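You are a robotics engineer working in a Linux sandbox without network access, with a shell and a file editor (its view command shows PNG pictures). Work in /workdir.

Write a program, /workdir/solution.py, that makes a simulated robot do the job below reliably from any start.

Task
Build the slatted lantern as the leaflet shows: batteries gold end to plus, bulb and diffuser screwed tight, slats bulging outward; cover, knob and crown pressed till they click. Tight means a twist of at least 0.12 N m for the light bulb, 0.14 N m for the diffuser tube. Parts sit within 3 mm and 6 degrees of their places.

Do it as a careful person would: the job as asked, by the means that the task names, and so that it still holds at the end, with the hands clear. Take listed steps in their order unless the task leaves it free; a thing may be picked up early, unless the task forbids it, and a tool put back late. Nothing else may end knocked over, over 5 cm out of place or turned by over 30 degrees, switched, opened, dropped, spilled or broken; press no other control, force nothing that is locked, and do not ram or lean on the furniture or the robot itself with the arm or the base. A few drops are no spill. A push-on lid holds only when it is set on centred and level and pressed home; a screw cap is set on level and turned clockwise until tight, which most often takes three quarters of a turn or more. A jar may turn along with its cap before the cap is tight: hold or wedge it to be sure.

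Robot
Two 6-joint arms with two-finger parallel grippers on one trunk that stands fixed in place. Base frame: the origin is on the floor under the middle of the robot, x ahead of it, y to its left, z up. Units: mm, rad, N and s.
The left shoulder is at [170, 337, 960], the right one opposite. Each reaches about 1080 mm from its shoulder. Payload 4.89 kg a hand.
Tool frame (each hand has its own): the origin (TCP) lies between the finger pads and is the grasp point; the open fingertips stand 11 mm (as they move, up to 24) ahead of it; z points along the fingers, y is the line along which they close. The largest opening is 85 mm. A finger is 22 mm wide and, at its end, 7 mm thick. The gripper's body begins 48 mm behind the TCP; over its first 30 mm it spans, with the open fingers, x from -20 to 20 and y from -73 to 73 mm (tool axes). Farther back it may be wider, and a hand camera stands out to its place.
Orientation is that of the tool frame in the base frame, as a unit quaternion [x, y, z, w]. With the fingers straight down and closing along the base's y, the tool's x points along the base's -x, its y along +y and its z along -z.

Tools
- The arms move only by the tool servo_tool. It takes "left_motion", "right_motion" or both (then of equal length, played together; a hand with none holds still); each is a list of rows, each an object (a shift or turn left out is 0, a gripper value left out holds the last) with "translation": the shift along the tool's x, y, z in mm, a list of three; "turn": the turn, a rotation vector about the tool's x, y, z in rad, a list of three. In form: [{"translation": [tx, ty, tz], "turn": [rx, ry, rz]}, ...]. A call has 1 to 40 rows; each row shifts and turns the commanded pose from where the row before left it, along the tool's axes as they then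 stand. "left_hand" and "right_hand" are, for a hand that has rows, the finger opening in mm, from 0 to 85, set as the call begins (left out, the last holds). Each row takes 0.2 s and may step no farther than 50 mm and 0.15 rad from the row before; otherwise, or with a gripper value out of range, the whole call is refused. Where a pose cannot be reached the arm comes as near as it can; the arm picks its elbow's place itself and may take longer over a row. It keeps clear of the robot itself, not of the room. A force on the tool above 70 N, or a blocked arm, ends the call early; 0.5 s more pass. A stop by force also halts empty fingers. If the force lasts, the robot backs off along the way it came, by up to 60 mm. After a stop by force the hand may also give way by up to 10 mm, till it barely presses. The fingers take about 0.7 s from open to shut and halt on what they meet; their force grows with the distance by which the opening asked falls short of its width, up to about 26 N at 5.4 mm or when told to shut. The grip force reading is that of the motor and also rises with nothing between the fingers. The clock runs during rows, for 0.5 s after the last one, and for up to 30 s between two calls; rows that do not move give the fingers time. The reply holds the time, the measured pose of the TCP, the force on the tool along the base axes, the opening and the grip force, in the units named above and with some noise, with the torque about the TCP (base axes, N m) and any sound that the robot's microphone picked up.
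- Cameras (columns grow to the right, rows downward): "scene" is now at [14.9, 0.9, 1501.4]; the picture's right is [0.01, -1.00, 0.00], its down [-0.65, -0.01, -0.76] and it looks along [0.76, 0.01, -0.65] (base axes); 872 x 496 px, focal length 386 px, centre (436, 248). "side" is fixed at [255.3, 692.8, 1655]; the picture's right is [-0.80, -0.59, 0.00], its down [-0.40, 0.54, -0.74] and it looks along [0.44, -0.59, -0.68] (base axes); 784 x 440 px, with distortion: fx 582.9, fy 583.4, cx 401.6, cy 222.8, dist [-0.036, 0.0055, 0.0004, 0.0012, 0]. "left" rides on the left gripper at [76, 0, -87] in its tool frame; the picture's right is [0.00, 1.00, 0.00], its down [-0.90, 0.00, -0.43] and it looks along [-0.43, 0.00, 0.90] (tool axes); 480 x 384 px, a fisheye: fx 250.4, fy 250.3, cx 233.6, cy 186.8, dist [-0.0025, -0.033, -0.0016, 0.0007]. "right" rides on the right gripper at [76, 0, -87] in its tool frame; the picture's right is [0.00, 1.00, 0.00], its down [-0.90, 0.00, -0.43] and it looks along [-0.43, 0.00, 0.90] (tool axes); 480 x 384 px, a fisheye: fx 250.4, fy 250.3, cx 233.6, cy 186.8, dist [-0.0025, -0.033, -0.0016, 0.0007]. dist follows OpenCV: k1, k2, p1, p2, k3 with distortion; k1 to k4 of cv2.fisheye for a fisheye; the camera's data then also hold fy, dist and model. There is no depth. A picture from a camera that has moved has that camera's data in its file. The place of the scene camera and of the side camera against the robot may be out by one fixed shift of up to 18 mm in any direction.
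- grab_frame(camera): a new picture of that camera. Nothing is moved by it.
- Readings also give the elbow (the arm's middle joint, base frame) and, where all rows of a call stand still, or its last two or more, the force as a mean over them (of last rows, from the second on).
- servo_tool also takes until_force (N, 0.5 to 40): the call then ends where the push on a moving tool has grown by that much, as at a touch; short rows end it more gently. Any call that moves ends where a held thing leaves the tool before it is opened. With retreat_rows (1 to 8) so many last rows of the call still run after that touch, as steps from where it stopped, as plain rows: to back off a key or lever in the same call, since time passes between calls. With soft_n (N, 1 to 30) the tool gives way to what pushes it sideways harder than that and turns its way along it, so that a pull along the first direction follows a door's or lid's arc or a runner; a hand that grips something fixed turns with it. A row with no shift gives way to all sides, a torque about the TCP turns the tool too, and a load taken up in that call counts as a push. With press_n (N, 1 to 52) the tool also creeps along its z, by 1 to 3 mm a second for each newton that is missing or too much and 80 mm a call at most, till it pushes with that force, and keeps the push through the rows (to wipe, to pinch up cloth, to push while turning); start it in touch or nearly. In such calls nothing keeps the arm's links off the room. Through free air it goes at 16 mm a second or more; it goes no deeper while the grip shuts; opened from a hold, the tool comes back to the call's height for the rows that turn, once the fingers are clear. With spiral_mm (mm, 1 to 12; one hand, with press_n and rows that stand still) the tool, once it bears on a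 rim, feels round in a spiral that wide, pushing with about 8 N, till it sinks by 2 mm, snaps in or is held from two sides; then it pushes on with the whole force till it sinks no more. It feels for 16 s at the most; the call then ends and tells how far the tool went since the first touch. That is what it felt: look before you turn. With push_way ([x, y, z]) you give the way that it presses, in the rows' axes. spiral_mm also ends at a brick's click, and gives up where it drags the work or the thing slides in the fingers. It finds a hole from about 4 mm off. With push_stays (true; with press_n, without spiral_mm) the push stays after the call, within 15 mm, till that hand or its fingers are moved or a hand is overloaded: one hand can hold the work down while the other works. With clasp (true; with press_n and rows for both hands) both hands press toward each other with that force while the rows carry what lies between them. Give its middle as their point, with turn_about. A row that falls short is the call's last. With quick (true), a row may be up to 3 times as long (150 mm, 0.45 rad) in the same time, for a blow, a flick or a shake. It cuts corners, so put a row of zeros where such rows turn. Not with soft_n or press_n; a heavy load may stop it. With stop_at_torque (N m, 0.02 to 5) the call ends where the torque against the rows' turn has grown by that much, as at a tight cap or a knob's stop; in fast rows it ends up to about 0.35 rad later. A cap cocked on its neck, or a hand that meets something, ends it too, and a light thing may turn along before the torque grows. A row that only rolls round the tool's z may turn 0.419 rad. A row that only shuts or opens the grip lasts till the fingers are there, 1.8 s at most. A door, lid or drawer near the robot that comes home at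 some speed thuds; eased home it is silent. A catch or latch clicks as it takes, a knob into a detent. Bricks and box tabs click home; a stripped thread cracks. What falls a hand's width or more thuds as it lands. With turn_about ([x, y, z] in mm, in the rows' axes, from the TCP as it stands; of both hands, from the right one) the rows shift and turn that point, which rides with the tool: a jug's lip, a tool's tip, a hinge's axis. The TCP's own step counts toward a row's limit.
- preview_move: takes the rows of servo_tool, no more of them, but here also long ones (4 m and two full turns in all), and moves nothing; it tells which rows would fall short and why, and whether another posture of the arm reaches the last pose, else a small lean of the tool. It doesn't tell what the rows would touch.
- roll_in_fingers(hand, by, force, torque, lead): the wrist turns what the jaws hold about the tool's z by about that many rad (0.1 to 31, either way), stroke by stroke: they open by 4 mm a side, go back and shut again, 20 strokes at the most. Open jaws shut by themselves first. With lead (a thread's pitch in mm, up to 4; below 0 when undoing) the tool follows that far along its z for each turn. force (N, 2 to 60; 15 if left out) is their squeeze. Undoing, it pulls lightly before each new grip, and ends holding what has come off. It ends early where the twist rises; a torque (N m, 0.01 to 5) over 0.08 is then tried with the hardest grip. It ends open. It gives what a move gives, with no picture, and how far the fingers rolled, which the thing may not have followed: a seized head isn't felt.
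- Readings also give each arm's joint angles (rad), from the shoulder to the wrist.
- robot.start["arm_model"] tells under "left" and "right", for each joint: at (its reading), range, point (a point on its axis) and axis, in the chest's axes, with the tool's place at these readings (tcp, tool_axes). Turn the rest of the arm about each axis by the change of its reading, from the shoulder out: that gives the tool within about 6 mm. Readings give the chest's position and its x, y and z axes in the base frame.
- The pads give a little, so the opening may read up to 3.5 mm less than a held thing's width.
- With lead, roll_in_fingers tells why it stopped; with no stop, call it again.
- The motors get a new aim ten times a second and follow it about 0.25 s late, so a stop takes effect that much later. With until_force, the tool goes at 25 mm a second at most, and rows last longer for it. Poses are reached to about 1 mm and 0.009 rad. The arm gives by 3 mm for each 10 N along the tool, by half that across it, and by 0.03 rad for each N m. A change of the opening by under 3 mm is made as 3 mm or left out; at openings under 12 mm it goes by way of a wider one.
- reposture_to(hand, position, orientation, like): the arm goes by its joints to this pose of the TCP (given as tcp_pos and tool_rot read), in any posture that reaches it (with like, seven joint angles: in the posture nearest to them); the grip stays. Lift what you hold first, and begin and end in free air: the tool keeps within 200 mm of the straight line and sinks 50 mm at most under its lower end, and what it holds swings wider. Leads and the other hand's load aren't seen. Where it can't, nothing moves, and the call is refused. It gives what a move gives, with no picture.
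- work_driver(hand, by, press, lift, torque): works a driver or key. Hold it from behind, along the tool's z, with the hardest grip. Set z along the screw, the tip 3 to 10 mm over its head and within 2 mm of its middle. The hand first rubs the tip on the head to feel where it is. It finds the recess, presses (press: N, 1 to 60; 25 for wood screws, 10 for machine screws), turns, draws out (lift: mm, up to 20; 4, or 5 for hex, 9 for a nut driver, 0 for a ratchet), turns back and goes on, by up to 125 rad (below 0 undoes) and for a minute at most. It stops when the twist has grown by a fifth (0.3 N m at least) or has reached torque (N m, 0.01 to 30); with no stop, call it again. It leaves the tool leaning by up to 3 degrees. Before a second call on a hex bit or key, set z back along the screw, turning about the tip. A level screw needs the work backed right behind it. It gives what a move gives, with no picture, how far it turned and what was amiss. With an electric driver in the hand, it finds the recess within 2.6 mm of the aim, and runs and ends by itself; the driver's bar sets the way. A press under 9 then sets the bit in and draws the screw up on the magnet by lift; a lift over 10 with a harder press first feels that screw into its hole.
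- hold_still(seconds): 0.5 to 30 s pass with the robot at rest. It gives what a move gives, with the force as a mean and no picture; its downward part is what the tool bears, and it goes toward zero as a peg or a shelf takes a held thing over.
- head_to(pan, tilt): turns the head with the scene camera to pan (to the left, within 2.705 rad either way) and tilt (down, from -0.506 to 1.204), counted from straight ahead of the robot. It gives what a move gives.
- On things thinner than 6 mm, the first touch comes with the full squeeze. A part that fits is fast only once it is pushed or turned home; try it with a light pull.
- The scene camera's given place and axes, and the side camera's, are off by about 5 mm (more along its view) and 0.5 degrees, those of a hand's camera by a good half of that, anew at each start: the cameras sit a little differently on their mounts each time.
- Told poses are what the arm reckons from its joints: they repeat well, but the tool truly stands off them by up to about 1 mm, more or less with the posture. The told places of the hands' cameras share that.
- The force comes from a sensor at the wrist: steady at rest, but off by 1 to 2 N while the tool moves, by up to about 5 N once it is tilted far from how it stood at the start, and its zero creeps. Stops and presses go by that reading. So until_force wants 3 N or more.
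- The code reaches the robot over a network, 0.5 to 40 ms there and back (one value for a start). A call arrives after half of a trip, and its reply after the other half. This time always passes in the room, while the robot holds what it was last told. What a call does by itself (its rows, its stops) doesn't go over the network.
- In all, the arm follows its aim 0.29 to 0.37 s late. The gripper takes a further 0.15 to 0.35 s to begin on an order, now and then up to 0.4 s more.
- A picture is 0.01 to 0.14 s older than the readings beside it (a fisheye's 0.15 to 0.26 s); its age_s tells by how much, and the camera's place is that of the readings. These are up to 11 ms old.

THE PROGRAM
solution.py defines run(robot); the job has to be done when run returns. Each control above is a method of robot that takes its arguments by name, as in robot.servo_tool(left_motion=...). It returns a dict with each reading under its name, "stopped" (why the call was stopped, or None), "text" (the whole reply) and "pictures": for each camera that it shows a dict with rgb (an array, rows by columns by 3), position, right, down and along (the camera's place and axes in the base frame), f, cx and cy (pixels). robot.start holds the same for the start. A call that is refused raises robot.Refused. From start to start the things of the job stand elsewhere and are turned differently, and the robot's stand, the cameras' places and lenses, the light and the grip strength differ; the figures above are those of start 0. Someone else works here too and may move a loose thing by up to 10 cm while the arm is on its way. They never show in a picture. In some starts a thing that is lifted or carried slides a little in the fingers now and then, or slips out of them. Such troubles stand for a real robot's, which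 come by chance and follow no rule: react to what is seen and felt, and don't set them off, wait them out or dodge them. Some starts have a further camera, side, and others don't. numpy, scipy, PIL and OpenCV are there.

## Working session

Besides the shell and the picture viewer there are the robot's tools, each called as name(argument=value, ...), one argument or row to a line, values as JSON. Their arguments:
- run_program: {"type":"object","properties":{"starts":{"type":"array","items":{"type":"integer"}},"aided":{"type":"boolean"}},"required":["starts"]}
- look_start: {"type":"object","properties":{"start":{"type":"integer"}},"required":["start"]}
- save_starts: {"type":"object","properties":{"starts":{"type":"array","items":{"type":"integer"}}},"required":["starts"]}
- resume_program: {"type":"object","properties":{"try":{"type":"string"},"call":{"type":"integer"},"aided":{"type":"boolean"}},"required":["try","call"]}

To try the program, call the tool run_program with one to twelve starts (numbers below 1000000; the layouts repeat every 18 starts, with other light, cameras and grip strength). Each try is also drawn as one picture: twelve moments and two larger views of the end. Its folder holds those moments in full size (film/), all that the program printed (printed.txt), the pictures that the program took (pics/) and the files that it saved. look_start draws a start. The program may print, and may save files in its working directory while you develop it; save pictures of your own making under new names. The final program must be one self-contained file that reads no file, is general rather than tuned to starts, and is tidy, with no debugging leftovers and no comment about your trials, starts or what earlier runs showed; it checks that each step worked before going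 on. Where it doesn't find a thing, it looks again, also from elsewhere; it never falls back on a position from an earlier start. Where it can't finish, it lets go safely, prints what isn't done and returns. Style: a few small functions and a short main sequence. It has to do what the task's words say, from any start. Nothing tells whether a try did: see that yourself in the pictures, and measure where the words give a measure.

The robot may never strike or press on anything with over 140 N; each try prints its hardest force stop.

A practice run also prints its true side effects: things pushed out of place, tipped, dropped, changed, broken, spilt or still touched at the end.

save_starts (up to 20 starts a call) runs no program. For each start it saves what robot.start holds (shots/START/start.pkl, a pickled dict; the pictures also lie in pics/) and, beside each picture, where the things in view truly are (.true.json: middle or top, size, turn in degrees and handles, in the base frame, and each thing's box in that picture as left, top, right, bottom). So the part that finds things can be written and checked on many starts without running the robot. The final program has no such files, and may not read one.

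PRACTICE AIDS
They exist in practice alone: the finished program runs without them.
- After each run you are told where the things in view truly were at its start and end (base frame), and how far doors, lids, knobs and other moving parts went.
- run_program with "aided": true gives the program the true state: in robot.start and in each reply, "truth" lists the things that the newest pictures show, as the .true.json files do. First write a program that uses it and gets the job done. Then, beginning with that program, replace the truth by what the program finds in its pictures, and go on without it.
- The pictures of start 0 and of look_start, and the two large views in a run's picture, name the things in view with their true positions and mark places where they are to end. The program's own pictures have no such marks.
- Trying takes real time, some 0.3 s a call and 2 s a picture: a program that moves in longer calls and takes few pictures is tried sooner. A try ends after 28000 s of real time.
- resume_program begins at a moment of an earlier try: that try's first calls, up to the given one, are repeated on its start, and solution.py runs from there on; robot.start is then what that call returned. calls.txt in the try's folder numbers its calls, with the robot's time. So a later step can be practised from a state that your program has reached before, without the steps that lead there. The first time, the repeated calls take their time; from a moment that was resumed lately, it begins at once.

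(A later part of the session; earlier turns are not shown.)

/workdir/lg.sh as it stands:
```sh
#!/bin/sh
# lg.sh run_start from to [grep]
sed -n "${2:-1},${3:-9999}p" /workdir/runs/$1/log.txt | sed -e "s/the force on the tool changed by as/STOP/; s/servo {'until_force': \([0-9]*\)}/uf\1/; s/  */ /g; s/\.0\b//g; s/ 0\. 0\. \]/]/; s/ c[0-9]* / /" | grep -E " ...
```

```bash
cd /workdir; cat src/a_arm.py; cat src/dev.py
```

```text
"""Builds the slatted lantern: the right hand fits the parts from the tray, the left hand the slats.

Lengths are in mm, angles in rad. The hand frame has the base's axes when the fingers point down and close
along y. A place is (x, y, z, yaw, tilt about x, tilt about y); that of a part is the middle of its underside.
"""
from collections import namedtuple
from contextlib import suppress
from functools import lru_cache

import cv2
import numpy as np
from scipy.optimize import least_squares
from scipy.sparse.csgraph import dijkstra
from scipy.spatial import ConvexHull, cKDTree
from scipy.spatial.transform import Rotation as Rot

PI = np.pi
UP = np.array([0., 0., 1.])
TCP = np.zeros(3)
FINGERTIPS = -24.3 * UP
DOWN = Rot.from_quat([0, 1, 0, 0])
CAMERA, CAMERA_AXES = np.array([-76., 0., 87.]), DOWN * Rot.from_euler('YZ', [-.4445, PI / 2])
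TABLE, TRAY, CEILING = 740, 4, 965


class Trouble(Exception):
    """A step did not work."""


# ---------------------------------------------------------------- geometry

def vec(*parts):
    return np.hstack(parts).astype(float)


def norm(v):
    return np.linalg.norm(v, axis=-1)


def heading(angle):
    return vec(np.cos(angle), np.sin(angle), 0)


def nearest(angle, to, period=2 * PI):
    """The angle, give or take whole periods, that lies nearest to another."""
    return angle + period * np.round((to - angle) / period)


def at(point, yaw=0, tilt=(0, 0)):
    return vec(point, yaw, tilt)


def above(place, z):
    return vec(place[:2], z, place[3:])


def attitude(place):
    return Rot.from_rotvec(vec(place[4:], 0)) * Rot.from_rotvec(place[3] * UP)


def placed(points, place):
    return attitude(place).apply(points) + place[:3]


def as_place(point, R, yaw=0):
    """The place of a point and a rotation, its yaw counted near the one given."""
    up = R.apply(UP)
    tilt = np.cross(UP, up) / np.sinc(np.arccos(min(up[2], 1)) / PI)
    return at(point, nearest((Rot.from_rotvec(-tilt) * R).as_rotvec()[2], yaw), tilt[:2])


def joined(outer, inner):
    """Where something is that has the inner place in the frame of the outer."""
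    return as_place(placed(inner[:3], outer), attitude(outer) * attitude(inner), outer[3] + inner[3])


def inverse(place):
    back = attitude(place).inv()
    return as_place(-back.apply(place[:3]), back, -place[3])


# ---------------------------------------------------------------- the arms

class Arm:
    """One arm. It takes a tip, which is a point of the hand frame, to places."""

    def __init__(self, robot, name):
        self.robot, self.name, self.side = robot, name, 1 if name == 'left' else -1
        self.root = vec(robot.start['arm_model'][name]['point'][0]) + robot.start['chest position']
        self.mount, self.held, self.clicks = np.zeros(6), None, 0
        self.read(robot.start)
        self.aim = self.place

    def read(self, reply):
        value = {key[len(self.name) + 1:]: reply[key] for key in reply if key.startswith(self.name + '_')}
        wound = self.side * (value['joint angles'][6] - value['joint angles'][0])
        self.place = as_place(value['tcp_pos'], Rot.from_quat(value['tool_rot']) * DOWN.inv(), wound)
        self.force, self.twist, self.opening = vec(value['wrist_force']), value['ft_torque'][2], value['opening']
        self.stopped = reply.get('stopped') or ''
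        self.clicks += any(sound in str(reply.get('heard')) for sound in ('snap', 'click'))

    def azimuth(self, point):
        x, y = point[:2] - self.root[:2]
        return np.arctan2(y, x) + self.side * np.arcsin(134 / np.hypot(x, y))

    def wound(self, place):
        """The place with its yaw counted within the last joint's range."""
        return at(place[:3], nearest(place[3], self.azimuth(place)), place[4:])

    def spare(self, place, tip=TCP):
        """How much of the reach is left with the tip at a place."""
        wrist, fingers = placed(242 * UP - tip, place), attitude(place).apply(-UP)
        across = heading(self.azimuth(wrist) + PI / 2)
        link = np.cross(fingers, across)
        return 817 - norm(np.cross(wrist - 100 * link / norm(link) - self.root, across))

    def leaning(self, place, tip=TCP, way=None, margin=6):
        """The place, with the fingers leant outward, or along a given way, as far as it takes to reach it."""
        axis = heading((self.azimuth(place) if way is None else way) - PI / 2)[:2]
        for lean in np.arange(0, .7, .01):
            leant = at(place[:3], place[3], place[4:] + lean * axis)
            if self.spare(leant, tip) > margin:
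                return leant
        raise Trouble(f'the {self.name} arm cannot reach {place[:3].round()}')

    def servo(self, rows, opening=None, **options):
        """Plays rows, given as places in the frame of the hand as it then stands."""
        motion = [dict(translation=DOWN.apply(row[:3]).tolist(), turn=DOWN.apply(attitude(row).as_rotvec()).tolist())
                  for row in rows]
        if opening is not None:
            options[self.name + '_hand'] = opening
        reply = self.robot.servo_tool(**{self.name + '_motion': motion}, **options)
        self.read(reply)
        for row in rows:
            self.aim = joined(self.aim, row)
        if self.stopped or 'press_n' in options or 'out of reach' in reply['text']:
            self.aim = self.place
        if self.held is not None and 'left the tool' in self.stopped:
            raise Trouble(f'the {self.held.name} slipped out of the fingers')

    def play(self, rows, opening=None, **options):
        """Plays any number of rows, until something stops them."""
        for i in range(0, len(rows), 40):
            self.servo(rows[i:i + 40], opening, **options)
            if self.stopped:
                return

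    def rows(self, start, end, tip, step):
        """Rows that take the tip along a straight line, and the place of the hand after them."""
        count = int(max(norm((end - joined(start, at(tip)))[:3]) / step, norm((end - start)[3:]) / .14)) + 1
        while True:
            line = np.linspace(joined(start, at(tip)), end, count + 1)[1:]
            path = [start] + [joined(self.leaning(place, tip), at(-tip)) for place in line]
            rows = [joined(inverse(a), b) for a, b in zip(path, path[1:])]
            if all(norm(row[:3]) < 48 and norm(row[3:]) < .145 for row in rows):
                return rows, path[-1]
            count += 1 + count // 5

    def move(self, *places, tip=TCP, opening=None, step=45, rest=0):
        """Takes the tip through places in free air."""
        rows, start = [], self.aim
        for place in places:
            more, start = self.rows(start, place, tip, step)
            rows += more
        self.play(rows + [at(TCP)] * rest, opening)
        if self.stopped:
            raise Trouble(f'the {self.name} hand was stopped: {self.stopped}')

    def shift(self, by, opening=None, step=45, rest=0, **options):
        """Shifts the hand without turning it; the options are those of servo_tool."""
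        count = int(norm(by) / step) + 1
        self.play([at(attitude(self.aim).inv().apply(by / count))] * count + [at(TCP)] * rest, opening, **options)

    def settle(self, place, tip=TCP):
        """Moves in free air, then corrects by the readings until the tip is at the place."""
        self.move(place, tip=tip, rest=2)
        if norm((self.place - self.aim)[3:]) > .008:
            self.aim = self.place
            self.move(place, tip=tip, rest=2)
        for _ in range(4):
            miss = place[:3] - placed(tip, self.place)
            if norm(miss * [1, 1, .4]) < .3:
                break
            self.shift(miss, rest=2)
        self.aim = self.aim + at(placed(tip, self.place) - placed(tip, self.aim))

    def rise(self, z=CEILING):
        if self.aim[2] < z - 1:
            self.move(above(self.aim, z))

    def grip(self, opening):
        self.servo([at(TCP)], opening)

    def look(self):
        return View(self.robot.grab_frame(camera=self.name)['pictures'][self.name], self.mount, self.opening)

    def park(self):
        self.rise()
        self.move(at((450, self.side * 450, 1050)))


# ---- development wrapper (not part of the final program)
import pickle, time, traceback
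np.set_printoptions(precision=2, suppress=True, linewidth=200)
LOG, PICS, TRUTH, CLOCK = open('log.txt', 'w'), [], [[]], [0, 0]
def say(*a): print(f'[{CLOCK[0]:.0f}s c{CLOCK[1]} p{len(PICS)-1}]', *a, file=LOG, flush=True)
class Spy:
    def __init__(s, robot): s.r = robot; s.start = robot.start; s.Refused = robot.Refused
    def __getattr__(s, name):
        def call(**kw):
            r = getattr(s.r, name)(**kw); CLOCK[0] = r.get('time', CLOCK[0]); CLOCK[1] += 1
            if r.get('truth'): TRUTH[0] = r['truth']
            r.pop('truth', None)
            odd = {k: v for k, v in kw.items() if 'motion' not in k and '_hand' not in k}
            if name != 'grab_frame' and (r.get('stopped') and 'until_force' not in odd or r.get('heard') or odd and 'until_force' not in odd or 'out of reach' in r['text']):
                h = 'left' if 'left_motion' in kw or kw.get('hand') == 'left' else 'right'
                say('   ', name[:5], odd, vec(r[h + '_tcp_pos']), 'F', vec(r[h + '_wrist_force']), 'Tz', r[h + '_ft_torque'][2], 'w', r[h + '_opening'], (r.get('stopped') or '').split(': ')[-1][:36], r.get('heard') or '', 'OOR' * ('out of reach' in r['text']), r.get('fingers rolled', ''))
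            return r
        return call
def true_of(name, p):
    T = [t for t in TRUTH[0] if name in t['name'].split()[-1]]
    if not T: return ''
    t = min(T, key=lambda t: norm(vec(t['centre'][:2]) - p[:2])); return f"true {t['centre']} y{t['yaw']:.0f} t{t['tilt']}"
_look = Arm.look
def look(s):
    v = _look(s); PICS.append(dict(pic=dict(v.picture, rgb=cv2.imencode('.png', v.picture['rgb'])[1]), mount=s.mount.copy(), w=s.opening, place=s.place, held=s.held and tuple(s.held), truth=TRUTH[0], arm=s.name, base=JOB[0].base, fitted=list(JOB[0].fitted), loose=[tuple(t) for t in JOB[0].loose], caller=traceback.extract_stack()[-2].name)); return v
Arm.look = look
JOB = [None]
def wrap(name, after):
    f = globals()[name]
    def g(*a, **k):
        r = f(*a, **k); after(r, *a); return r
    g.__name__ = name; globals()[name] = g
wrap('calibrate', lambda r, job, arm: say('calibrated', arm.name, job.base[:4], arm.mount * [1, 1, 1, 100, 100, 100]))
wrap('survey', lambda r, job, arm, *a: say('survey', ' '.join(f'{sh[:1]}{n[:2]}{p[:2].round().astype(int)}' for n, sh, p in job.loose if ('slat' in n) == (arm.name == 'left'))))
wrap('measure_base', lambda r, job, arm, v: say('  base', job.base[:2], round(job.base[3], 4), f'{agreement([v], SLOTS + [SOCKET, PLATE], job.base):.2f}', '' if r else 'LOST'))
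wrap('find_base', lambda r, job, arm: say('find_base', job.base[:4]))
wrap('measure_part', lambda r, job, v, n, p: len(v) > 1 and say('  part', n, r[:5], f'{agreement(v[-1:], PARTS[n].shape, r):.2f}', true_of(n, r)))
def carried(r, job, arm, goal): say('  carried to z', round(placed(arm.held.spot[:3], arm.place)[2] - job.base[2]))
wrap('carry', carried)
wrap('dip', lambda r, arm, place, d, f, h=9: say('  dip' if h < 5 else '  touch', (r - place[:3]).round(1), 'S' * bool(arm.stopped)))
wrap('tube_top', lambda r, job, arm: say('  tube top', r[:3] - job.base[:3]))
wrap('feel_in', lambda r, arm, place, *a: say('  in' if r else '  NOT in', round(placed(arm.held.spot[:3], arm.place)[2] - place[2], 1)))
wrap('tighten', lambda r, *a: say('  twist', round(r, 2)))
wrap('press', lambda r, arm, point, force: say('  pressed', force, 'off', round(r, 1)))
def fell(r, job, views, name, shade, *a):
    c = vec(-10.3, 0, 71.5) if name == 'slat' else PARTS[name].top / 2 * UP
    say('  fallen', name, shade, len(r))
    for p in r[:3]: say('   guess', round(agreement(views, fallen_shape(name, p), p), 2), round(likeness(views, name, shade, p), 2), placed(c, p).round(), 'tilt', round(np.degrees(norm(p[4:]))), true_of(name, placed(c, p)))
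wrap('find_fallen', fell)
_close = close_on
def close_on(arm, thing, hold, width):
    off = joined(inverse(arm.place), joined(thing.place, hold))
    try: _close(arm, thing, hold, width)
    finally:
        if 'pick' != traceback.extract_stack()[-2].name: say('  close', arm.name, 'hold', hold[:3].round(), 'off', off, 'w', round(width, 1), arm.opening, 'hand', arm.place.round(1))
wrap('hand_over', lambda r, g, t, c: say('  handed', t.force, true_of(t.held.name, t.place)))
wrap('look_closer', lambda r, arm, views, name, place, hand: say('  closer', *(['NONE'] if r is None else [(r - place)[:3], round(agreement(views[-2:], fallen_shape(name, r), r), 2)])))
wrap('measure_held', lambda r, arm, *a: say('  held spot', arm.held.spot, true_of(arm.held.name, arm.place)))
wrap('drag_free', lambda r, job, arm, place, hold: say('  dragged', placed(hold[:3] * [1, 0, 1], place).round(), 'to', arm.place[:2].round()))
wrap('retrieve', lambda r, job, arm: say('RETRIEVED', bool(arm.held)))
for n in ('fit_battery', 'fit_cap', 'fit_ring', 'fit_bulb', 'fit_tube', 'fit_slat', 'fit_crown', 'draw_near'):
    wrap(n, lambda r, job, *a, n=n: say('DONE', n, *[x for x in a if isinstance(x, (str, float))]))
_print = print
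def print(*a, **k):
    _print(*a, **k)
    if 'file' not in k: say('!!', *a)
_init = Job.__init__
def init(s, robot): _init(s, robot); JOB[0] = s
Job.__init__ = init
_run = run
def run(robot):
    try: _run(Spy(robot))
    finally: pickle.dump(PICS, open('pics.pkl', 'wb'))
```

```bash
cd /workdir; cat src/b_see.py
```

```text
# ---------------------------------------------------------------- the parts
# A shape is a list of convex bodies, each given by its corners.

def circle(radius, *heights, middle=(0, 0)):
    return np.array([radius * heading(a) + vec(middle, z) for z in heights for a in np.arange(48) * PI / 24])


def block(length, width, *heights, middle=(0, 0)):
    corners = [(i * length / 2, j * width / 2, 0) for i in (-1, 1) for j in (-1, 1)]
    return np.array([vec(middle, z) + corner for z in heights for corner in corners])


def ball(radius, height):
    return np.vstack([circle(radius * np.cos(a), height + radius * np.sin(a)) for a in np.linspace(-1.5, 1.5, 25)])


def blade():
    """A slat: its straight edge is at +x, its bulge at -x."""
    widths = {0: 20, **{z: 31 - .0035 * (z - 66) ** 2 for z in np.linspace(33, 143, 21)}}
    return np.array([(x, y, z) for z, width in widths.items() for x in (5.2, 5.2 - width) for y in (-2.5, 2.5)])


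def hand_bodies(opening):
    """The gripper's body, the fingers and their links."""
    bodies, back = [block(42, 90, 50, 68)], opening ** 2 / 600
    for side in (-1, 1):
        bodies.append(block(23, 9, 20, back - 25, middle=(0, side * (opening / 2 + 4))))
        bodies.append(np.vstack([block(26, 24, 11 + back, middle=(0, side * (opening / 2 + 14))),
                                 block(36, 54, 55, 65, middle=(0, side * 45))]))
    return bodies


def cloud(bodies):
    """Points a few mm apart all over convex bodies."""
    points = []
    for corners in np.vstack([body[ConvexHull(body).simplices] for body in bodies]):
        count = int(norm(corners - np.roll(corners, 1, 0)).max() / 3) + 1
        i, j = np.triu_indices(count + 1)
        points.append(np.column_stack([i, j - i, count - j]) @ corners / count)
    points = np.vstack(points)
    return points[np.unique(np.round(points / 3) @ [1, 1e3, 1e6], return_index=True)[1]]


@lru_cache(None)
def hand_cloud(opening):
    return cloud(hand_bodies(opening) + [circle(45, 78, 190), block(70, 44, 68, 110, middle=(-68, 0))])


@lru_cache(None)
def part_cloud(name):
    return cloud([np.vstack([body, body * [1, 1, 0]]) for body in PARTS[name].shape])


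# plan: the outline that is searched for; skin: points that show the tint; hold: the TCP's height in the grip;
# hover: the room left under the part, should it slide down in the fingers;
# rim, seat: the height over the base's underside at which the part meets its mount, and at which it is home.
Part = namedtuple('Part', 'shape plan skin tint top hold width hover rim seat')
PARTS = dict(
    battery=Part([circle(6.8, -24, 24)[:, [2, 0, 1]] + 7 * UP], block(48, 14, 7), block(12, 4, 12), (-.27, .17),
                 14, 26, 13.9, 24, 33, 21.5),
    knob=Part([circle(11, 17)], circle(11.5, 17), circle(6, 17), (.115, .44), 17, 26, 24.9, 24, 32, 20.5),
    cover=Part([block(64.3, 45.6, 20), block(64.3, 45.6, 0, 20)], block(65, 46, 20), circle(15, 20), (0, -.02),
               20, 27, 45.6, 24, 32, 20),
    ring=Part([circle(23.75, 12), circle(14.9, 12)], circle(23.75, 12), circle(19, 12), (0, -.02),
              12, 23.5, 46.8, 24, 66, 48),
    bulb=Part([ball(17.4, 50.7)], circle(18, 51), circle(8, 58), (0, 0), 68, 48, 34.4, 30, 62.5, 46),
    tube=Part([circle(28.1, 129), circle(25.1, 129), circle(28.1, 0, 129)], circle(27, 129), circle(26.5, 129),
              (.025, .04), 129, 110, 56.2, 40, 60, 34.5),
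    crown=Part([circle(68.6, 13), circle(14.8, 22, 36)], circle(68.6, 13), circle(50, 13), (.135, .165),
               36, 42, 29.6, 24, 162, 157),
    slat=Part([block(10.4, 5, 143), blade()], None, np.array([(-4, 0, z) for z in range(100, 136, 5)]), (.125, .14),
              143, 129, 4.8, 40, 36, 20))
SHADES = dict(pale=.08, dark=-.065)

# The long parts lying on their sides. pitches: their turns about x; grips: the heights at which they may be taken.
Lying = namedtuple('Lying', 'shape pitches grips')
LYING = dict(
    bulb=Lying([ball(17.4, 50.7), np.vstack([ball(12, 29), circle(6.5, 17)]), circle(6.8, 0, 18)], [1.43], [53]),
    tube=Lying([circle(28.1, 0, 129)], [PI / 2], [65, 85, 105, 20]),
    slat=Lying([blade()], [PI / 2, -PI / 2], [66, 80, 54, 95, 110, 25]))

# The base's frame lies under the lantern's axis, with x away from the battery end.
SLOT_ANGLES = np.arange(10) * PI / 5
SLOTS = [placed(block(20.7, 5.6, 36, middle=(56.9, 0)), at(TCP, a)) for a in SLOT_ANGLES]
PLATE = np.vstack([circle(22, 20, middle=(x, y)) for x in (-118, 62) for y in (-60, 60)])
SOCKET, DISC = circle(7.1, 66), circle(75, 36)
HOLDER, SHAFT, BAYS = (-109, 28), (-109, -50.3), [(-100.1, 28), (-117.8, 28)]
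BASE_CLOUD = cloud([np.vstack([PLATE, PLATE * [1, 1, 0]]), circle(75, 20, 36), circle(24, 36, 48), circle(13, 48, 66),
                    block(40, 57, 20, 32, middle=HOLDER), circle(2.5, 20, 32, middle=SHAFT)])
POCKET_CLOUD = cloud([block(32, 40, 0, 16, middle=(-5, 0))])


# ---------------------------------------------------------------- the pictures

class View:
    """A picture of a hand camera, with the error of its mount taken out."""

    def __init__(self, picture, mount, opening):
        self.picture, self.rgb = picture, picture['rgb'].astype(np.float32)
        self.told = Rot.from_matrix(np.transpose([picture[k] for k in ('right', 'down', 'along')]))
        self.remount(mount)
        rows, columns = np.indices(self.rgb.shape[:2])
        self.clear = (np.hypot(columns - picture['cx'], rows - picture['cy']) < .95 * picture['f']).astype(np.uint8)
        self.clear[:3] = self.clear[-3:] = self.clear[:, :3] = self.clear[:, -3:] = 0
        for body in hand_bodies(opening):
            self.hide((self.told * CAMERA_AXES.inv()).apply(body - CAMERA) + picture['position'])
        self.usual = np.median(self.rgb[self.clear > 0], 0)

    def remount(self, mount):
        self.mount, self.eye = mount, self.picture['position'] + self.told.apply(mount[:3])
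        self.axes = (self.told * Rot.from_rotvec(mount[3:])).as_matrix()

    def project(self, points):
        x, y, z = np.moveaxis((points - self.eye) @ self.axes, -1, 0)
        lens, r = self.picture, np.hypot(x, y) + 1e-9
        angle = np.minimum(np.arctan2(r, z), 1.3)
        scale = angle * np.polyval([*lens['dist'][::-1], 1], angle ** 2) / r
        return np.stack([lens['cx'] + lens['f'] * x * scale, lens['cy'] + lens['fy'] * y * scale], -1)

    def hide(self, body):
        """Marks what a convex body covers as not to be used."""
        points, _ = self.outline(body, at(TCP))
        corners = np.round(self.project(points)).astype(np.int32)
        cv2.fillPoly(self.clear, [corners], 0)
        cv2.polylines(self.clear, [corners], True, 0, 5)

    def sample(self, image, pixels):
        u, v = np.moveaxis(pixels.reshape(len(pixels), -1, 2).astype(np.float32), -1, 0)
        return cv2.remap(image, u, v, cv2.INTER_LINEAR).reshape(pixels.shape[:-1] + image.shape[2:])

    def outline(self, body, place):
        """Points of a convex body that lie on its outline, a few pixels apart, and the outline's way there."""
        seen = (placed(body, place) - self.eye) @ self.axes
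        flat = seen[:, :2] / np.maximum(seen[:, 2:], 5)
        ring = cv2.convexHull(flat.astype(np.float32), returnPoints=False).ravel()
        ring = np.append(ring, ring[0])
        run = vec(0, np.cumsum(norm(np.diff(flat[ring], axis=0)) + 1e-9))
        count = int(np.clip(run[-1] * self.picture['f'] / 2.5, 12, 120))
        steps = (np.arange(count) + .5) / count * run[-1]
        k = np.searchsorted(run, steps) - 1
        way = body[ring[k + 1]] - body[ring[k]]
        return body[ring[k]] + way * ((steps - run[k]) / np.diff(run)[k])[:, None], way / norm(way)[:, None]

    def edges(self, shape, place, width):
        """For the shape's outline points in clear view: the points, the nearest edges, their normals and strengths."""
        points, ways = map(np.vstack, zip(*[self.outline(body, place) for body in shape]))
        pixels = self.project(placed(points, place))
        along = self.project(placed(points + .3 * ways, place)) - pixels
        along /= norm(along)[:, None] + 1e-9
        normals = along[:, ::-1] * [1, -1]
        steps = np.arange(-width - 1, width + 1.01, .25)
        line = pixels[:, None] + steps[:, None] * normals[:, None]
        colours = sum(self.sample(self.rgb, line + k * along[:, None]) for k in (-.8, 0, .8)) / 3
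        slope, steps = norm(colours[:, 4:] - colours[:, :-4]) / 3 ** .5, steps[2:-2]
        peak = (slope[:, 2:-2] >= slope[:, :-4]) & (slope[:, 2:-2] >= slope[:, 4:])
        best = (peak * slope[:, 2:-2] * np.exp(-(steps[2:-2] / width) ** 2)).argmax(1) + 2
        a, b, c = (slope[np.arange(len(best)), best + k] for k in (-2, 0, 2))
        offset = steps[best] + np.clip(.25 * (a - c) / (a - 2 * b + c - 1e-6), -.5, .5)
        strength = b * (b >= np.maximum(a, c))
        clear = self.sample(self.clear, pixels) > 0
        return points[clear], (pixels + offset[:, None] * normals)[clear], normals[clear], strength[clear]


def misses(view, place, edges):
    points, pixels, normals, strength = edges
    return ((view.project(placed(points, place)) - pixels) * normals).sum(1) * np.minimum(strength / 12, 1)


def agreement(views, shape, place):
    """The share of the shape's outline that the views bear out."""
    hits = []
    for view in views:
        points, pixels, _, strength = view.edges(shape, place, 2)
        hits += list((norm(view.project(placed(points, place)) - pixels) < 1) & (strength > 4))
    return sum(hits) / (len(hits) + 8)


def fit(views, shape, place, free=(0, 1, 3), widths=(5, 3, 1.5, 1.5), mount=None, seen=None):
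    """Moves the shape until its outline lies on the views' edges.

    A mount that is given is fitted too, in place. Seen tells where each view by itself shows the shape.
    """
    start, free = vec(place, np.zeros(6) if mount is None else mount), list(free)
    scales = vec(10, 10, 3, .2, .03, .03, 3, 3, 5, .006, .006, .006)
    free += [] if mount is None else range(6, 12)
    state = start.copy()

    def residuals(values):
        state[free] = start[free] + values * scales[free]
        for view in views if mount is not None else ():
            view.remount(state[6:])
        return vec(*[misses(view, state[:6], e) for view, e in zip(views, edges)], .3 * values)

    values = np.zeros(len(free))
    for width in widths:
        edges = [view.edges(shape, *((seen[i], 2) if seen else (state[:6], width))) for i, view in enumerate(views)]
        seen = None
        values = least_squares(residuals, values, loss='cauchy', f_scale=width / 4, ftol=1e-4).x
        residuals(values)
    if mount is not None:
        mount[:] = state[6:]
    return state[:6]


def best_fit(views, shape, starts, free=(0, 1, 3), widths=(5, 3, 1.5, 1.5)):
    """Fits the shape from several places; gives the best agreement and its place."""
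    places = [fit(views, shape, start, free, widths) for start in starts]
    return max(((agreement(views, shape, place), place) for place in places), key=lambda found: found[0])


def around(place, step):
    """The place and eight others round it."""
    return [place + at((i * step, j * step, 0)) for i in (0, -1, 1) for j in (0, -1, 1)]


def grid(box, z, step):
    x, y = np.meshgrid(np.arange(box[0], box[1], step), np.arange(box[2], box[3], step), indexing='ij')
    return np.stack([x, y, np.full(x.shape, z)], -1)


def edge_field(view, points):
    """How strong the edges are on a level grid and which way they run, as a complex number with the angle doubled."""
    pixels = view.project(points)
    image = cv2.GaussianBlur(view.sample(view.rgb, pixels), (0, 0), .7)
    slope = np.gradient(image, axis=0) + 1j * np.gradient(image, axis=1)
    field = (slope ** 2).mean(2)
    clear = view.sample(view.clear, pixels) > 0
    return field / (abs(field) + 9) * clear, clear


def peaks(score, count, radius):
    score, found = score.copy(), []
    for _ in range(count):
        i, j = np.unravel_index(score.argmax(), score.shape)
        found.append((i, j))
        score[max(i - radius, 0):i + radius + 1, max(j - radius, 0):j + radius + 1] = -9
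    return found


def search(views, outlines, box, z, yaws=(0,), count=4, step=1.5):
    """The places in the box at which level outlines, all of one height, match the views best."""
    points = grid(box, z + outlines[0][0, 2], step)
    fields, clears = zip(*[edge_field(view, points) for view in views])
    field = sum(fields) / (sum(clears) + .5)
    field = cv2.GaussianBlur(np.dstack([field.real, field.imag]).astype(np.float32), (0, 0), .8)
    half = int(max(norm(o[:, :2]).max() for o in outlines) / step) + 2
    field = cv2.copyMakeBorder(field, half, half, half, half, cv2.BORDER_CONSTANT)
    scores = []
    for yaw in yaws:
        pattern = np.zeros((2 * half + 1, 2 * half + 1), complex)
        for outline in outlines:
            ring = cv2.convexHull(placed(outline, at(TCP, yaw))[:, :2].astype(np.float32))[:, 0] @ [1, 1j] / step
            for a, b in zip(ring, np.roll(ring, 1)):
                line = np.linspace(a, b, int(abs(b - a)) + 1, endpoint=False) + half * (1 + 1j) + .5 + .5j
                pattern[line.real.astype(int), line.imag.astype(int)] = -((b - a) / abs(b - a)) ** 2
        pattern = (np.dstack([pattern.real, pattern.imag]) / np.count_nonzero(pattern)).astype(np.float32)
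        scores.append(cv2.matchTemplate(field, pattern, cv2.TM_CCORR))
    best, which = np.max(scores, 0), np.argmax(scores, 0)
    return [(best[ij], at(vec(points[ij][:2], z), yaws[which[ij]])) for ij in peaks(best, count, int(15 / step))]


def tints(view, points):
    """How red, how yellow and how light the view is at the points, against its usual colour."""
    colour = view.sample(view.rgb, view.project(points)) + 8
    r, g, b = np.moveaxis(colour / (view.usual + 8), -1, 0)
    return np.stack([(r - g) / (r + g), (g - b) / (g + b), (r + g + b) / 3], -1)


def search_slats(views, box, z, count):
    """The places in the box at which all views show wood all over an upright slat's face."""
    points, scores = grid(box, z, 2), []
    face = [(x, 0, h) for h in (25, 50, 75, 100) for x in (2, -8, -18)] + [(0, 0, h) for h in range(110, 143, 6)]
    beside = [(10, 0, 120), (10, 0, 60), (-16, 0, 138), (-31, 0, 62), (0, 0, 152)]
    for yaw in (0, PI):
        spots = points[:, :, None] + placed(face + beside, at(TCP, yaw))
        wood = [np.clip(tints(v, spots)[..., 0] * 15, 0, 1) for v in views]
        clear = [v.sample(v.clear, v.project(spots)) > 0 for v in views]
        wood = np.min(np.where(clear, wood, 1), 0) * (sum(clear) >= min(2, len(views)))
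        scores.append(wood[..., :len(face)].mean(-1) - .5 * wood[..., len(face):].mean(-1))
    best, which = np.max(scores, 0), np.argmax(scores, 0)
    return [(best[ij], at(points[ij], which[ij] * PI)) for ij in peaks(best, count, 12)]
```

```bash
cd /workdir; for s in 49 58 43 44 55 57 59 42; do echo "== $s"; grep -h "pressed 4 " runs/025_start$s/log.txt | sed -e 's/.*off //' | tr '\n' ' '; echo; done
```

```text
== 49
-2.8 -2.2 -2.4 -2.5 -3.4 -3.3 -2.9 -4.2 -4.2 -4.0 -3.4 -2.8 -2.9 -3.5 -3.9 -4.0 
== 58
-1.0 -0.4 -0.4 -0.8 -0.8 -0.5 -0.6 -0.5 -0.7 -0.6 -0.5 -0.6 -0.8 
== 43
-0.7 -0.1 0.0 -1.1 -1.4 -1.3 -1.3 -1.2 -1.1 -1.1 -1.2 -1.2 -1.0 
== 44
-1.0 -0.3 -0.2 -0.5 -0.6 -0.7 -0.6 -0.5 -0.4 -0.5 -0.7 -0.6 -0.6 
== 55

== 57
-1.8 -1.7 -1.3 -1.9 -2.4 -2.4 -2.8 -2.9 -2.1 -1.9 -2.8 -2.8 -3.2 
== 59
-1.2 -0.7 -0.4 -0.1 0.0 -0.2 -0.2 -0.1 -0.2 -0.4 -0.1 -0.3 -0.2 
== 42
-1.1 -0.4 -0.5 -0.1 -0.7 -0.7 -1.2 -1.3 -0.1 -0.2 -1.0 -1.1 -1.5 
```

```bash
cd /workdir; ./lg.sh 025_start55 1 80
```

```text
[6s p1] find_base [755.72 -42.48 740. -0.06]
[22s p6] calibrated left [757.79 -42.75 738.68 -0.06] [ 2.64 0.69 -0.28 -0.07 -0.43 -0.3 ]
[31s p9] survey psl[689 191] psl[789 234] psl[789 278] psl[689 103] dsl[689 146] dsl[689 235] psl[789 191] dsl[789 102] dsl[689 279] dsl[789 146]
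[39s p11] base [752.7 -41.54] -0.0647 0.96 
[39s p11] find_base [752.7 -41.54 738.68 -0.06]
[54s p16] calibrated right [757.96 -42.42 740.63 -0.06] [ 0.59 2.11 1.86 -0.72 -0.3 -0.28]
[64s p19] survey ba[ 679 -413] ba[ 629 -413] kn[ 630 -229] co[ 674 -303] ri[ 693 -229] bu[ 760 -229] tu[ 834 -234] cr[ 795 -384]
[64s p19] DONE draw_near
[77s p21] part battery [ 678.58 -413.65 744.63 4.71 0. ] 0.69 true [679, -414, 751] y-90 t9
[95s p21] carried to z 57
[95s p22] base [757.29 -42.37] -0.065 0.86 
[102s p23] base [757.04 -42.46] -0.064 0.86 
[119s p23] uf4 [659.3 -7.9 788.8] F [ 1.9 -0.2 5. ] Tz 0.01 w 13.5 snap 
[119s p23] touch [ 0.5 0. -10.5] 
[134s p23] pressed 16 off -2.2
[147s p23] pressed 26 off -2.5
[155s p23] pressed 36 off -2.5
[162s p25] part battery [662.92 -6.78 762.87 -1.64 0. ] 0.81 true [660, -8, 768] y-94 t1
[170s p25] !! fit_battery: the fingers met something on the way to the battery
[181s p27] base [757.68 -42.67] -0.0624 0.96 
[181s p27] find_base [757.68 -42.67 740.63 -0.06]
[187s p30] survey ba[ 630 -414] kn[ 630 -229] co[ 674 -303] ri[ 693 -229] bu[ 760 -229] tu[ 834 -234] cr[ 795 -384]
[205s p32] part battery [ 628.75 -413.62 744.63 4.72 0. ] 0.68 true [629, -414, 751] y-90 t9
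[220s p32] carried to z 59
[220s p33] base [756.93 -42.5 ] -0.0647 0.86 
[228s p34] base [757.05 -42.42] -0.0658 0.84 
[241s p34] touch [0.7 0.5 1.8] S
[251s p34] pressed 16 off -2.2
[258s p34] pressed 26 off -2.6
[272s p34] pressed 36 off -2.6
[284s p36] part battery [663.08 -7.88 764.64 -1.62 0. ] 0.74 true [660, -8, 768] y-94 t11
[291s p36] !! fit_battery: the fingers met something on the way to the battery
[302s p38] base [758.06 -42.76] -0.0641 0.96 
[302s p38] find_base [758.06 -42.76 740.63 -0.06]
[309s p41] survey kn[ 630 -229] co[ 674 -303] ri[ 693 -229] bu[ 760 -229] tu[ 834 -234] cr[ 795 -384]
[318s p44] survey kn[ 630 -229] co[ 674 -303] ri[ 693 -229] bu[ 760 -229] tu[ 834 -234] cr[ 795 -384]
[327s p47] survey kn[ 631 -229] co[ 674 -303] ri[ 693 -229] bu[ 760 -229] tu[ 835 -234] cr[ 795 -384]
[336s p50] survey kn[ 630 -230] co[ 674 -303] ri[ 693 -229] bu[ 760 -229] tu[ 833 -234] cr[ 795 -384]
[336s p50] !! fit_battery: the battery is not to be seen
[346s p52] base [758.11 -42.62] -0.0643 0.95 
[346s p52] find_base [758.11 -42.62 740.63 -0.06]
[355s p56] fallen battery 1
[355s p56] guess 0.66 1 [659. -8. 771.] tilt 5 true [660, -8, 768] y-94 t11
[375s p58] closer [0.92 1.49 0.28] 0.7
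[390s p60] closer [-0.1 -0.87 0.43] 0.69
[405s p60] servo {} [659.9 -1.4 798.5] F [-0.6 0.2 1.9] Tz 0.02 w 0 the held thing left the tool; the co 
[405s p60] close right hold [ 0. 0. 26.] off [ 0.08 0.28 -0.29 -0.] w 48 0 hand [659.9 -1.4 798.5 -0.1 -0.1 0. ]
[407s p60] !! fit_battery: the fingers did not close on the battery
[416s p62] base [759.22 -51.36] 0.0137 0.97 
[416s p62] find_base [759.22 -51.36 740.63 0.01]
[425s p66] fallen battery 1
[425s p66] guess 0.71 1 [658. -24. 770.] tilt 1 true [659, -25, 768] y-90 t11
[448s p68] closer [ 4.93 -0.38 -1.08] 0.81
[461s p68] close right hold [ 0. 0. 26.] off [ 0.2 -0.35 -3.12 0. -0. -0. ] w 48 56.4 hand [663. -25.8 791.5 3.1 0. -0. ]
[462s p68] !! fit_battery: the fingers met something on the way to the battery
[476s p70] base [758.98 -51.7 ] 0.0122 0.96 
[476s p70] find_base [758.98 -51.7 740.63 0.01]
[485s p74] fallen battery 1
[485s p74] guess 0.68 1 [659. -23. 770.] tilt 9 true [659, -25, 768] y-90 t11
[504s p76] closer [-0.42 -2.02 0.62] 0.7
[517s p76] close right hold [-10. 0. 26.] off [ 0.2 -0.63 -8.03 0. -0. -0. ] w 13.9 22.5 hand [657.7 -19.8 798.4 1.6 0.2 -0. ]
[518s p76] !! fit_battery: the fingers met something on the way to the battery
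[529s p78] base [759.32 -51.41] 0.0131 0.97 
[529s p78] find_base [759.32 -51.41 740.63 0.01]
[538s p82] fallen battery 1
[538s p82] guess 0.62 1 [659. -21. 768.] tilt 0 true [659, -25, 768] y-90 t10
[558s p84] closer [-1.22 -3.78 -0.05] 0.75
[572s p84] close right hold [ 0. 6. 26.] off [-0.42 0.27 -2.12 -0. 0. -0. ] w 48 51.9 hand [664. -22. 790.2 -0. -0.1 0. ]
[574s p84] !! fit_battery: the fingers did not close on the battery
[583s p86] base [758.92 -52.09] 0.0176 0.96 
[583s p86] find_base [758.92 -52.09 740.63 0.02]
[592s p90] fallen battery 1
[592s p90] guess 0.67 1 [658. -25. 770.] tilt 6 true [659, -26, 768] y-89 t10
[608s p92] closer [ 0.27 1.43 -0.99] 0.73
[623s p94] closer [ 0.21 -2.81 -0.26] 0.66
[639s p94] close right hold [-0. -6. 26.] off [ 0.55 -0.64 -2.33 -0. -0. -0. ] w 48 28.8 hand [654.7 -29.8 799.2 3.2 0. -0. ]
[641s p94] !! fit_battery: the fingers did not close on the battery
[654s p96] base [758.85 -50.16] -0.008 0.95 
[654s p96] find_base [758.85 -50.16 740.63 -0.01]
[664s p100] fallen battery 1
```

```bash
cd /workdir; for d in runs/022_start* runs/025_start*; do echo -n "$d: "; grep -hE "pressed (16|26|36)|snap|click" $d/log.txt | sed -E "s/.*pressed ([0-9]+) off /p\1:/; s/.*'until_force': ([0-9.]+).*(snap|click).*/[\2@\1]/; s/.*(snap|click).*/[\1?]/" | sed -E 's/\[(snap|click)@(16|26|36)\]/*/' | tr '\n' ' '; echo; done | cut -c1-200
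```

```text
runs/022_start36: [snap?] p16:-2.9 [snap?] p16:-2.8 p16:-0.9 [snap?] p26:-2.0 p16:-0.8 [snap?] p26:-2.0 [snap?] p16:-0.4 
runs/022_start37: [snap?] p16:-2.5 [snap?] p16:-2.5 [snap?] p16:-0.8 p16:0.3 [snap?] p26:-0.9 [snap?] p16:0.2 
runs/022_start38: [snap?] p16:-2.3 [snap?] p16:-1.7 p16:0.0 [snap?] p26:-0.7 p16:0.5 [snap?] p26:-1.1 [snap?] p16:0.7 
runs/022_start39: [snap?] p16:-2.2 [snap?] p16:-2.1 p16:0.0 [snap?] p26:-1.0 p16:0.1 [snap?] p26:-1.1 [snap?] p16:-0.3 
runs/022_start40: [snap?] p16:-2.3 [snap?] p16:-2.1 p16:0.3 [snap?] p26:-1.3 p16:-0.4 [snap?] p26:-1.5 [snap?] p16:0.5 
runs/022_start41: [snap?] p16:-2.8 [snap?] p16:-2.7 p16:-0.6 [snap?] p26:-1.5 p16:-0.8 [snap?] p26:-1.8 [snap?] p16:-0.3 
runs/022_start42: [snap?] p16:-1.7 [snap?] p16:-1.5 p16:1.0 [snap?] p26:-0.3 p16:1.1 [snap?] p26:-0.5 [snap?] p16:0.3 
runs/022_start43: [snap?] p16:-1.8 [snap?] p16:-1.8 p16:0.7 [snap?] p26:-0.5 [snap?] p16:-0.3 
runs/022_start44: [snap?] p16:-2.6 p26:-2.8 p36:-3.1 [snap?] p16:-2.2 [snap?] p16:-2.7 p16:-0.3 [snap?] p26:-1.5 p16:-0.1 [snap?] p26:-1.6 [snap?] p16:-0.0 
runs/022_start45: [snap?] p16:-1.6 [snap?] p16:-1.7 p16:0.9 [snap?] p26:-0.1 [snap?] p16:0.0 [snap?] p16:1.0 
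runs/022_start46: [snap?] p16:-1.9 [snap?] p16:-1.9 p16:0.9 [snap?] p26:-0.6 p16:0.3 [snap?] p26:-0.6 [snap?] p16:1.0 
runs/022_start47: [snap?] p16:-2.5 [snap?] p16:-2.6 p16:-0.1 [snap?] p26:-1.2 p16:-0.8 [snap?] p26:-1.6 [snap?] p16:0.0 
runs/025_start42: [snap?] p16:-1.5 [snap?] p16:-1.4 p16:1.0 [snap?] p26:-0.3 p16:0.2 [snap?] p26:-0.4 [snap?] p16:0.8 
runs/025_start43: [snap?] p16:-2.0 [snap?] p16:-2.1 p16:0.6 [snap?] p26:-0.7 [snap?] p16:-0.6 [snap?] p16:0.6 
runs/025_start44: [snap?] p16:-2.2 [snap?] p16:-2.1 p16:0.3 [snap?] p26:-0.9 p16:-0.1 [snap?] p26:-1.1 
runs/025_start49: [snap?] p16:-3.0 [snap?] p16:-3.3 p16:-1.1 [snap?] p26:-2.2 p16:-1.2 [snap?] p26:-2.0 
runs/025_start55: [snap?] p16:-2.2 p26:-2.5 p36:-2.5 p16:-2.2 p26:-2.6 p36:-2.6 
runs/025_start57: [snap?] p16:-2.7 [snap?] p16:-2.5 p16:-0.6 [snap?] p26:-1.3 p16:-0.4 [snap?] p26:-1.6 [snap?] p16:-0.8 
runs/025_start58: [snap?] p16:-2.0 [snap?] p16:-2.0 p16:0.4 [snap?] p26:-0.9 [snap?] p16:-0.5 [snap?] p16:0.6 
runs/025_start59: [snap?] p16:-2.1 [snap?] p16:-2.2 p16:-0.2 [snap?] p26:-0.9 p16:0.4 [snap?] p26:-1.1 [snap?] p16:0.7 
```

```bash
cd /workdir; tail -12 runs/025_start44/log.txt | cut -c1-200; echo; ./lg.sh 025_start49 1 9999 '!!|pressed|DONE|guess|RETR' | sed -n 1,70p
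```

```text
[1632s c899 p89]   touch [-0.6 -0.2  0.7] S
[1643s c906 p89]   dip [ 0.7 -0.3 -5.9] 
[1646s c907 p89]   in -15.3
[1661s c917 p89]   pressed 4 off -0.6
[1661s c917 p89] DONE fit_slat dark 3.141592653589793
[1670s c923 p91]   base [782.58   4.12] 0.0406 0.84 
[1670s c923 p91]   tube top [-0.6  -1.05 36.21]
[1679s c930 p93]   part crown [ 905.71 -334.79  744.1     0.      0.  ] 0.83 
[1690s c938 p93]     servo {} [ 906.  -334.5  811.1] F [ 0.   0.6 -0.7] Tz -0.01 w 0.0 the held thing left the tool; the co   
[1690s c938 p93] !! fit_crown: the crown slipped out of the fingers
[1701s c947 p95]   base [781.33   3.67] 0.0265 0.88 
[1701s c947 p95] find_base [781.33   3.67 740.1    0.03]

[67s p19] DONE draw_near
[133s p23] pressed 16 off -3
[133s p23] DONE fit_battery
[194s p27] pressed 16 off -3.3
[194s p27] DONE fit_battery
[271s p31] pressed 16 off -1.1
[280s p31] pressed 26 off -2.2
[280s p31] DONE fit_cap knob
[343s p35] pressed 16 off -1.2
[351s p35] pressed 26 off -2
[351s p35] DONE fit_cap cover
[372s p37] DONE draw_near
[449s p41] pressed 4 off -2.8
[449s p41] DONE fit_ring
[623s p45] pressed 4 off -2.2
[623s p45] DONE fit_bulb
[768s p49] pressed 4 off -2.4
[768s p49] DONE fit_tube
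[863s p53] pressed 4 off -2.5
[863s p53] DONE fit_slat pale 0
[945s p57] pressed 4 off -3.4
[945s p57] DONE fit_slat pale 1.2566370614359172
[1034s p61] pressed 4 off -3.3
[1034s p61] DONE fit_slat pale 5.026548245743669
[1114s p65] pressed 4 off -2.9
[1114s p65] DONE fit_slat pale 2.5132741228718345
[1204s p69] pressed 4 off -4.2
[1204s p69] !! fit_slat: the slat does not stand in its place
[1223s p75] guess 0.83 1 [706. -72. 829.] tilt 2 true [703, -72, 830] y-144 t2
[1262s p77] RETRIEVED True
[1326s p79] pressed 4 off -4.2
[1326s p79] !! fit_slat: the slat does not stand in its place
[1345s p85] guess 0.82 1 [706. -72. 828.] tilt 2 true [704, -72, 830] y-144 t2
[1386s p87] RETRIEVED True
[1459s p89] pressed 4 off -4
[1459s p89] !! fit_slat: the slat does not stand in its place
[1478s p95] guess 0.8 1 [707. -73. 828.] tilt 1 true [704, -73, 830] y-144 t1
[1518s p97] RETRIEVED True
[1583s p99] pressed 4 off -3.4
[1583s p99] DONE fit_slat pale 3.7699111843077517
[1662s p103] pressed 4 off -2.8
[1662s p103] DONE fit_slat dark 0.6283185307179586
[1758s p107] pressed 4 off -2.9
[1758s p107] DONE fit_slat dark 5.654866776461628
[1842s p111] pressed 4 off -3.5
[1842s p111] DONE fit_slat dark 1.8849555921538759
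[1956s p115] pressed 4 off -3.9
[1956s p115] DONE fit_slat dark 4.39822971502571
[2046s p119] pressed 4 off -4
[2046s p119] !! fit_slat: the slat does not stand in its place
[2064s p125] guess 0.78 0.92 [695. -37. 828.] tilt 2 true [692, -36, 829] y-180 t1
[2084s p128] RETRIEVED False
[2109s p137] !! fit_slat: the slat is not to be seen
[2145s p146] RETRIEVED False
[2170s p155] !! fit_slat: the slat is not to be seen
[2206s p164] RETRIEVED False
[2230s p173] !! fit_slat: the slat is not to be seen
[2267s p182] RETRIEVED False
[2292s p191] !! fit_slat: the slat is not to be seen
[2328s p200] RETRIEVED False
[2353s p209] !! fit_slat: the slat is not to be seen
[2390s p218] RETRIEVED False
[2414s p227] !! fit_slat: the slat is not to be seen
[2451s p236] RETRIEVED False
[2476s p245] !! fit_slat: the slat is not to be seen
[2511s p254] RETRIEVED False
[2536s p263] !! fit_slat: the slat is not to be seen
[2571s p272] RETRIEVED False
[2596s p281] !! fit_slat: the slat is not to be seen
[2623s p290] !! fit_slat: the slat is not to be seen
```

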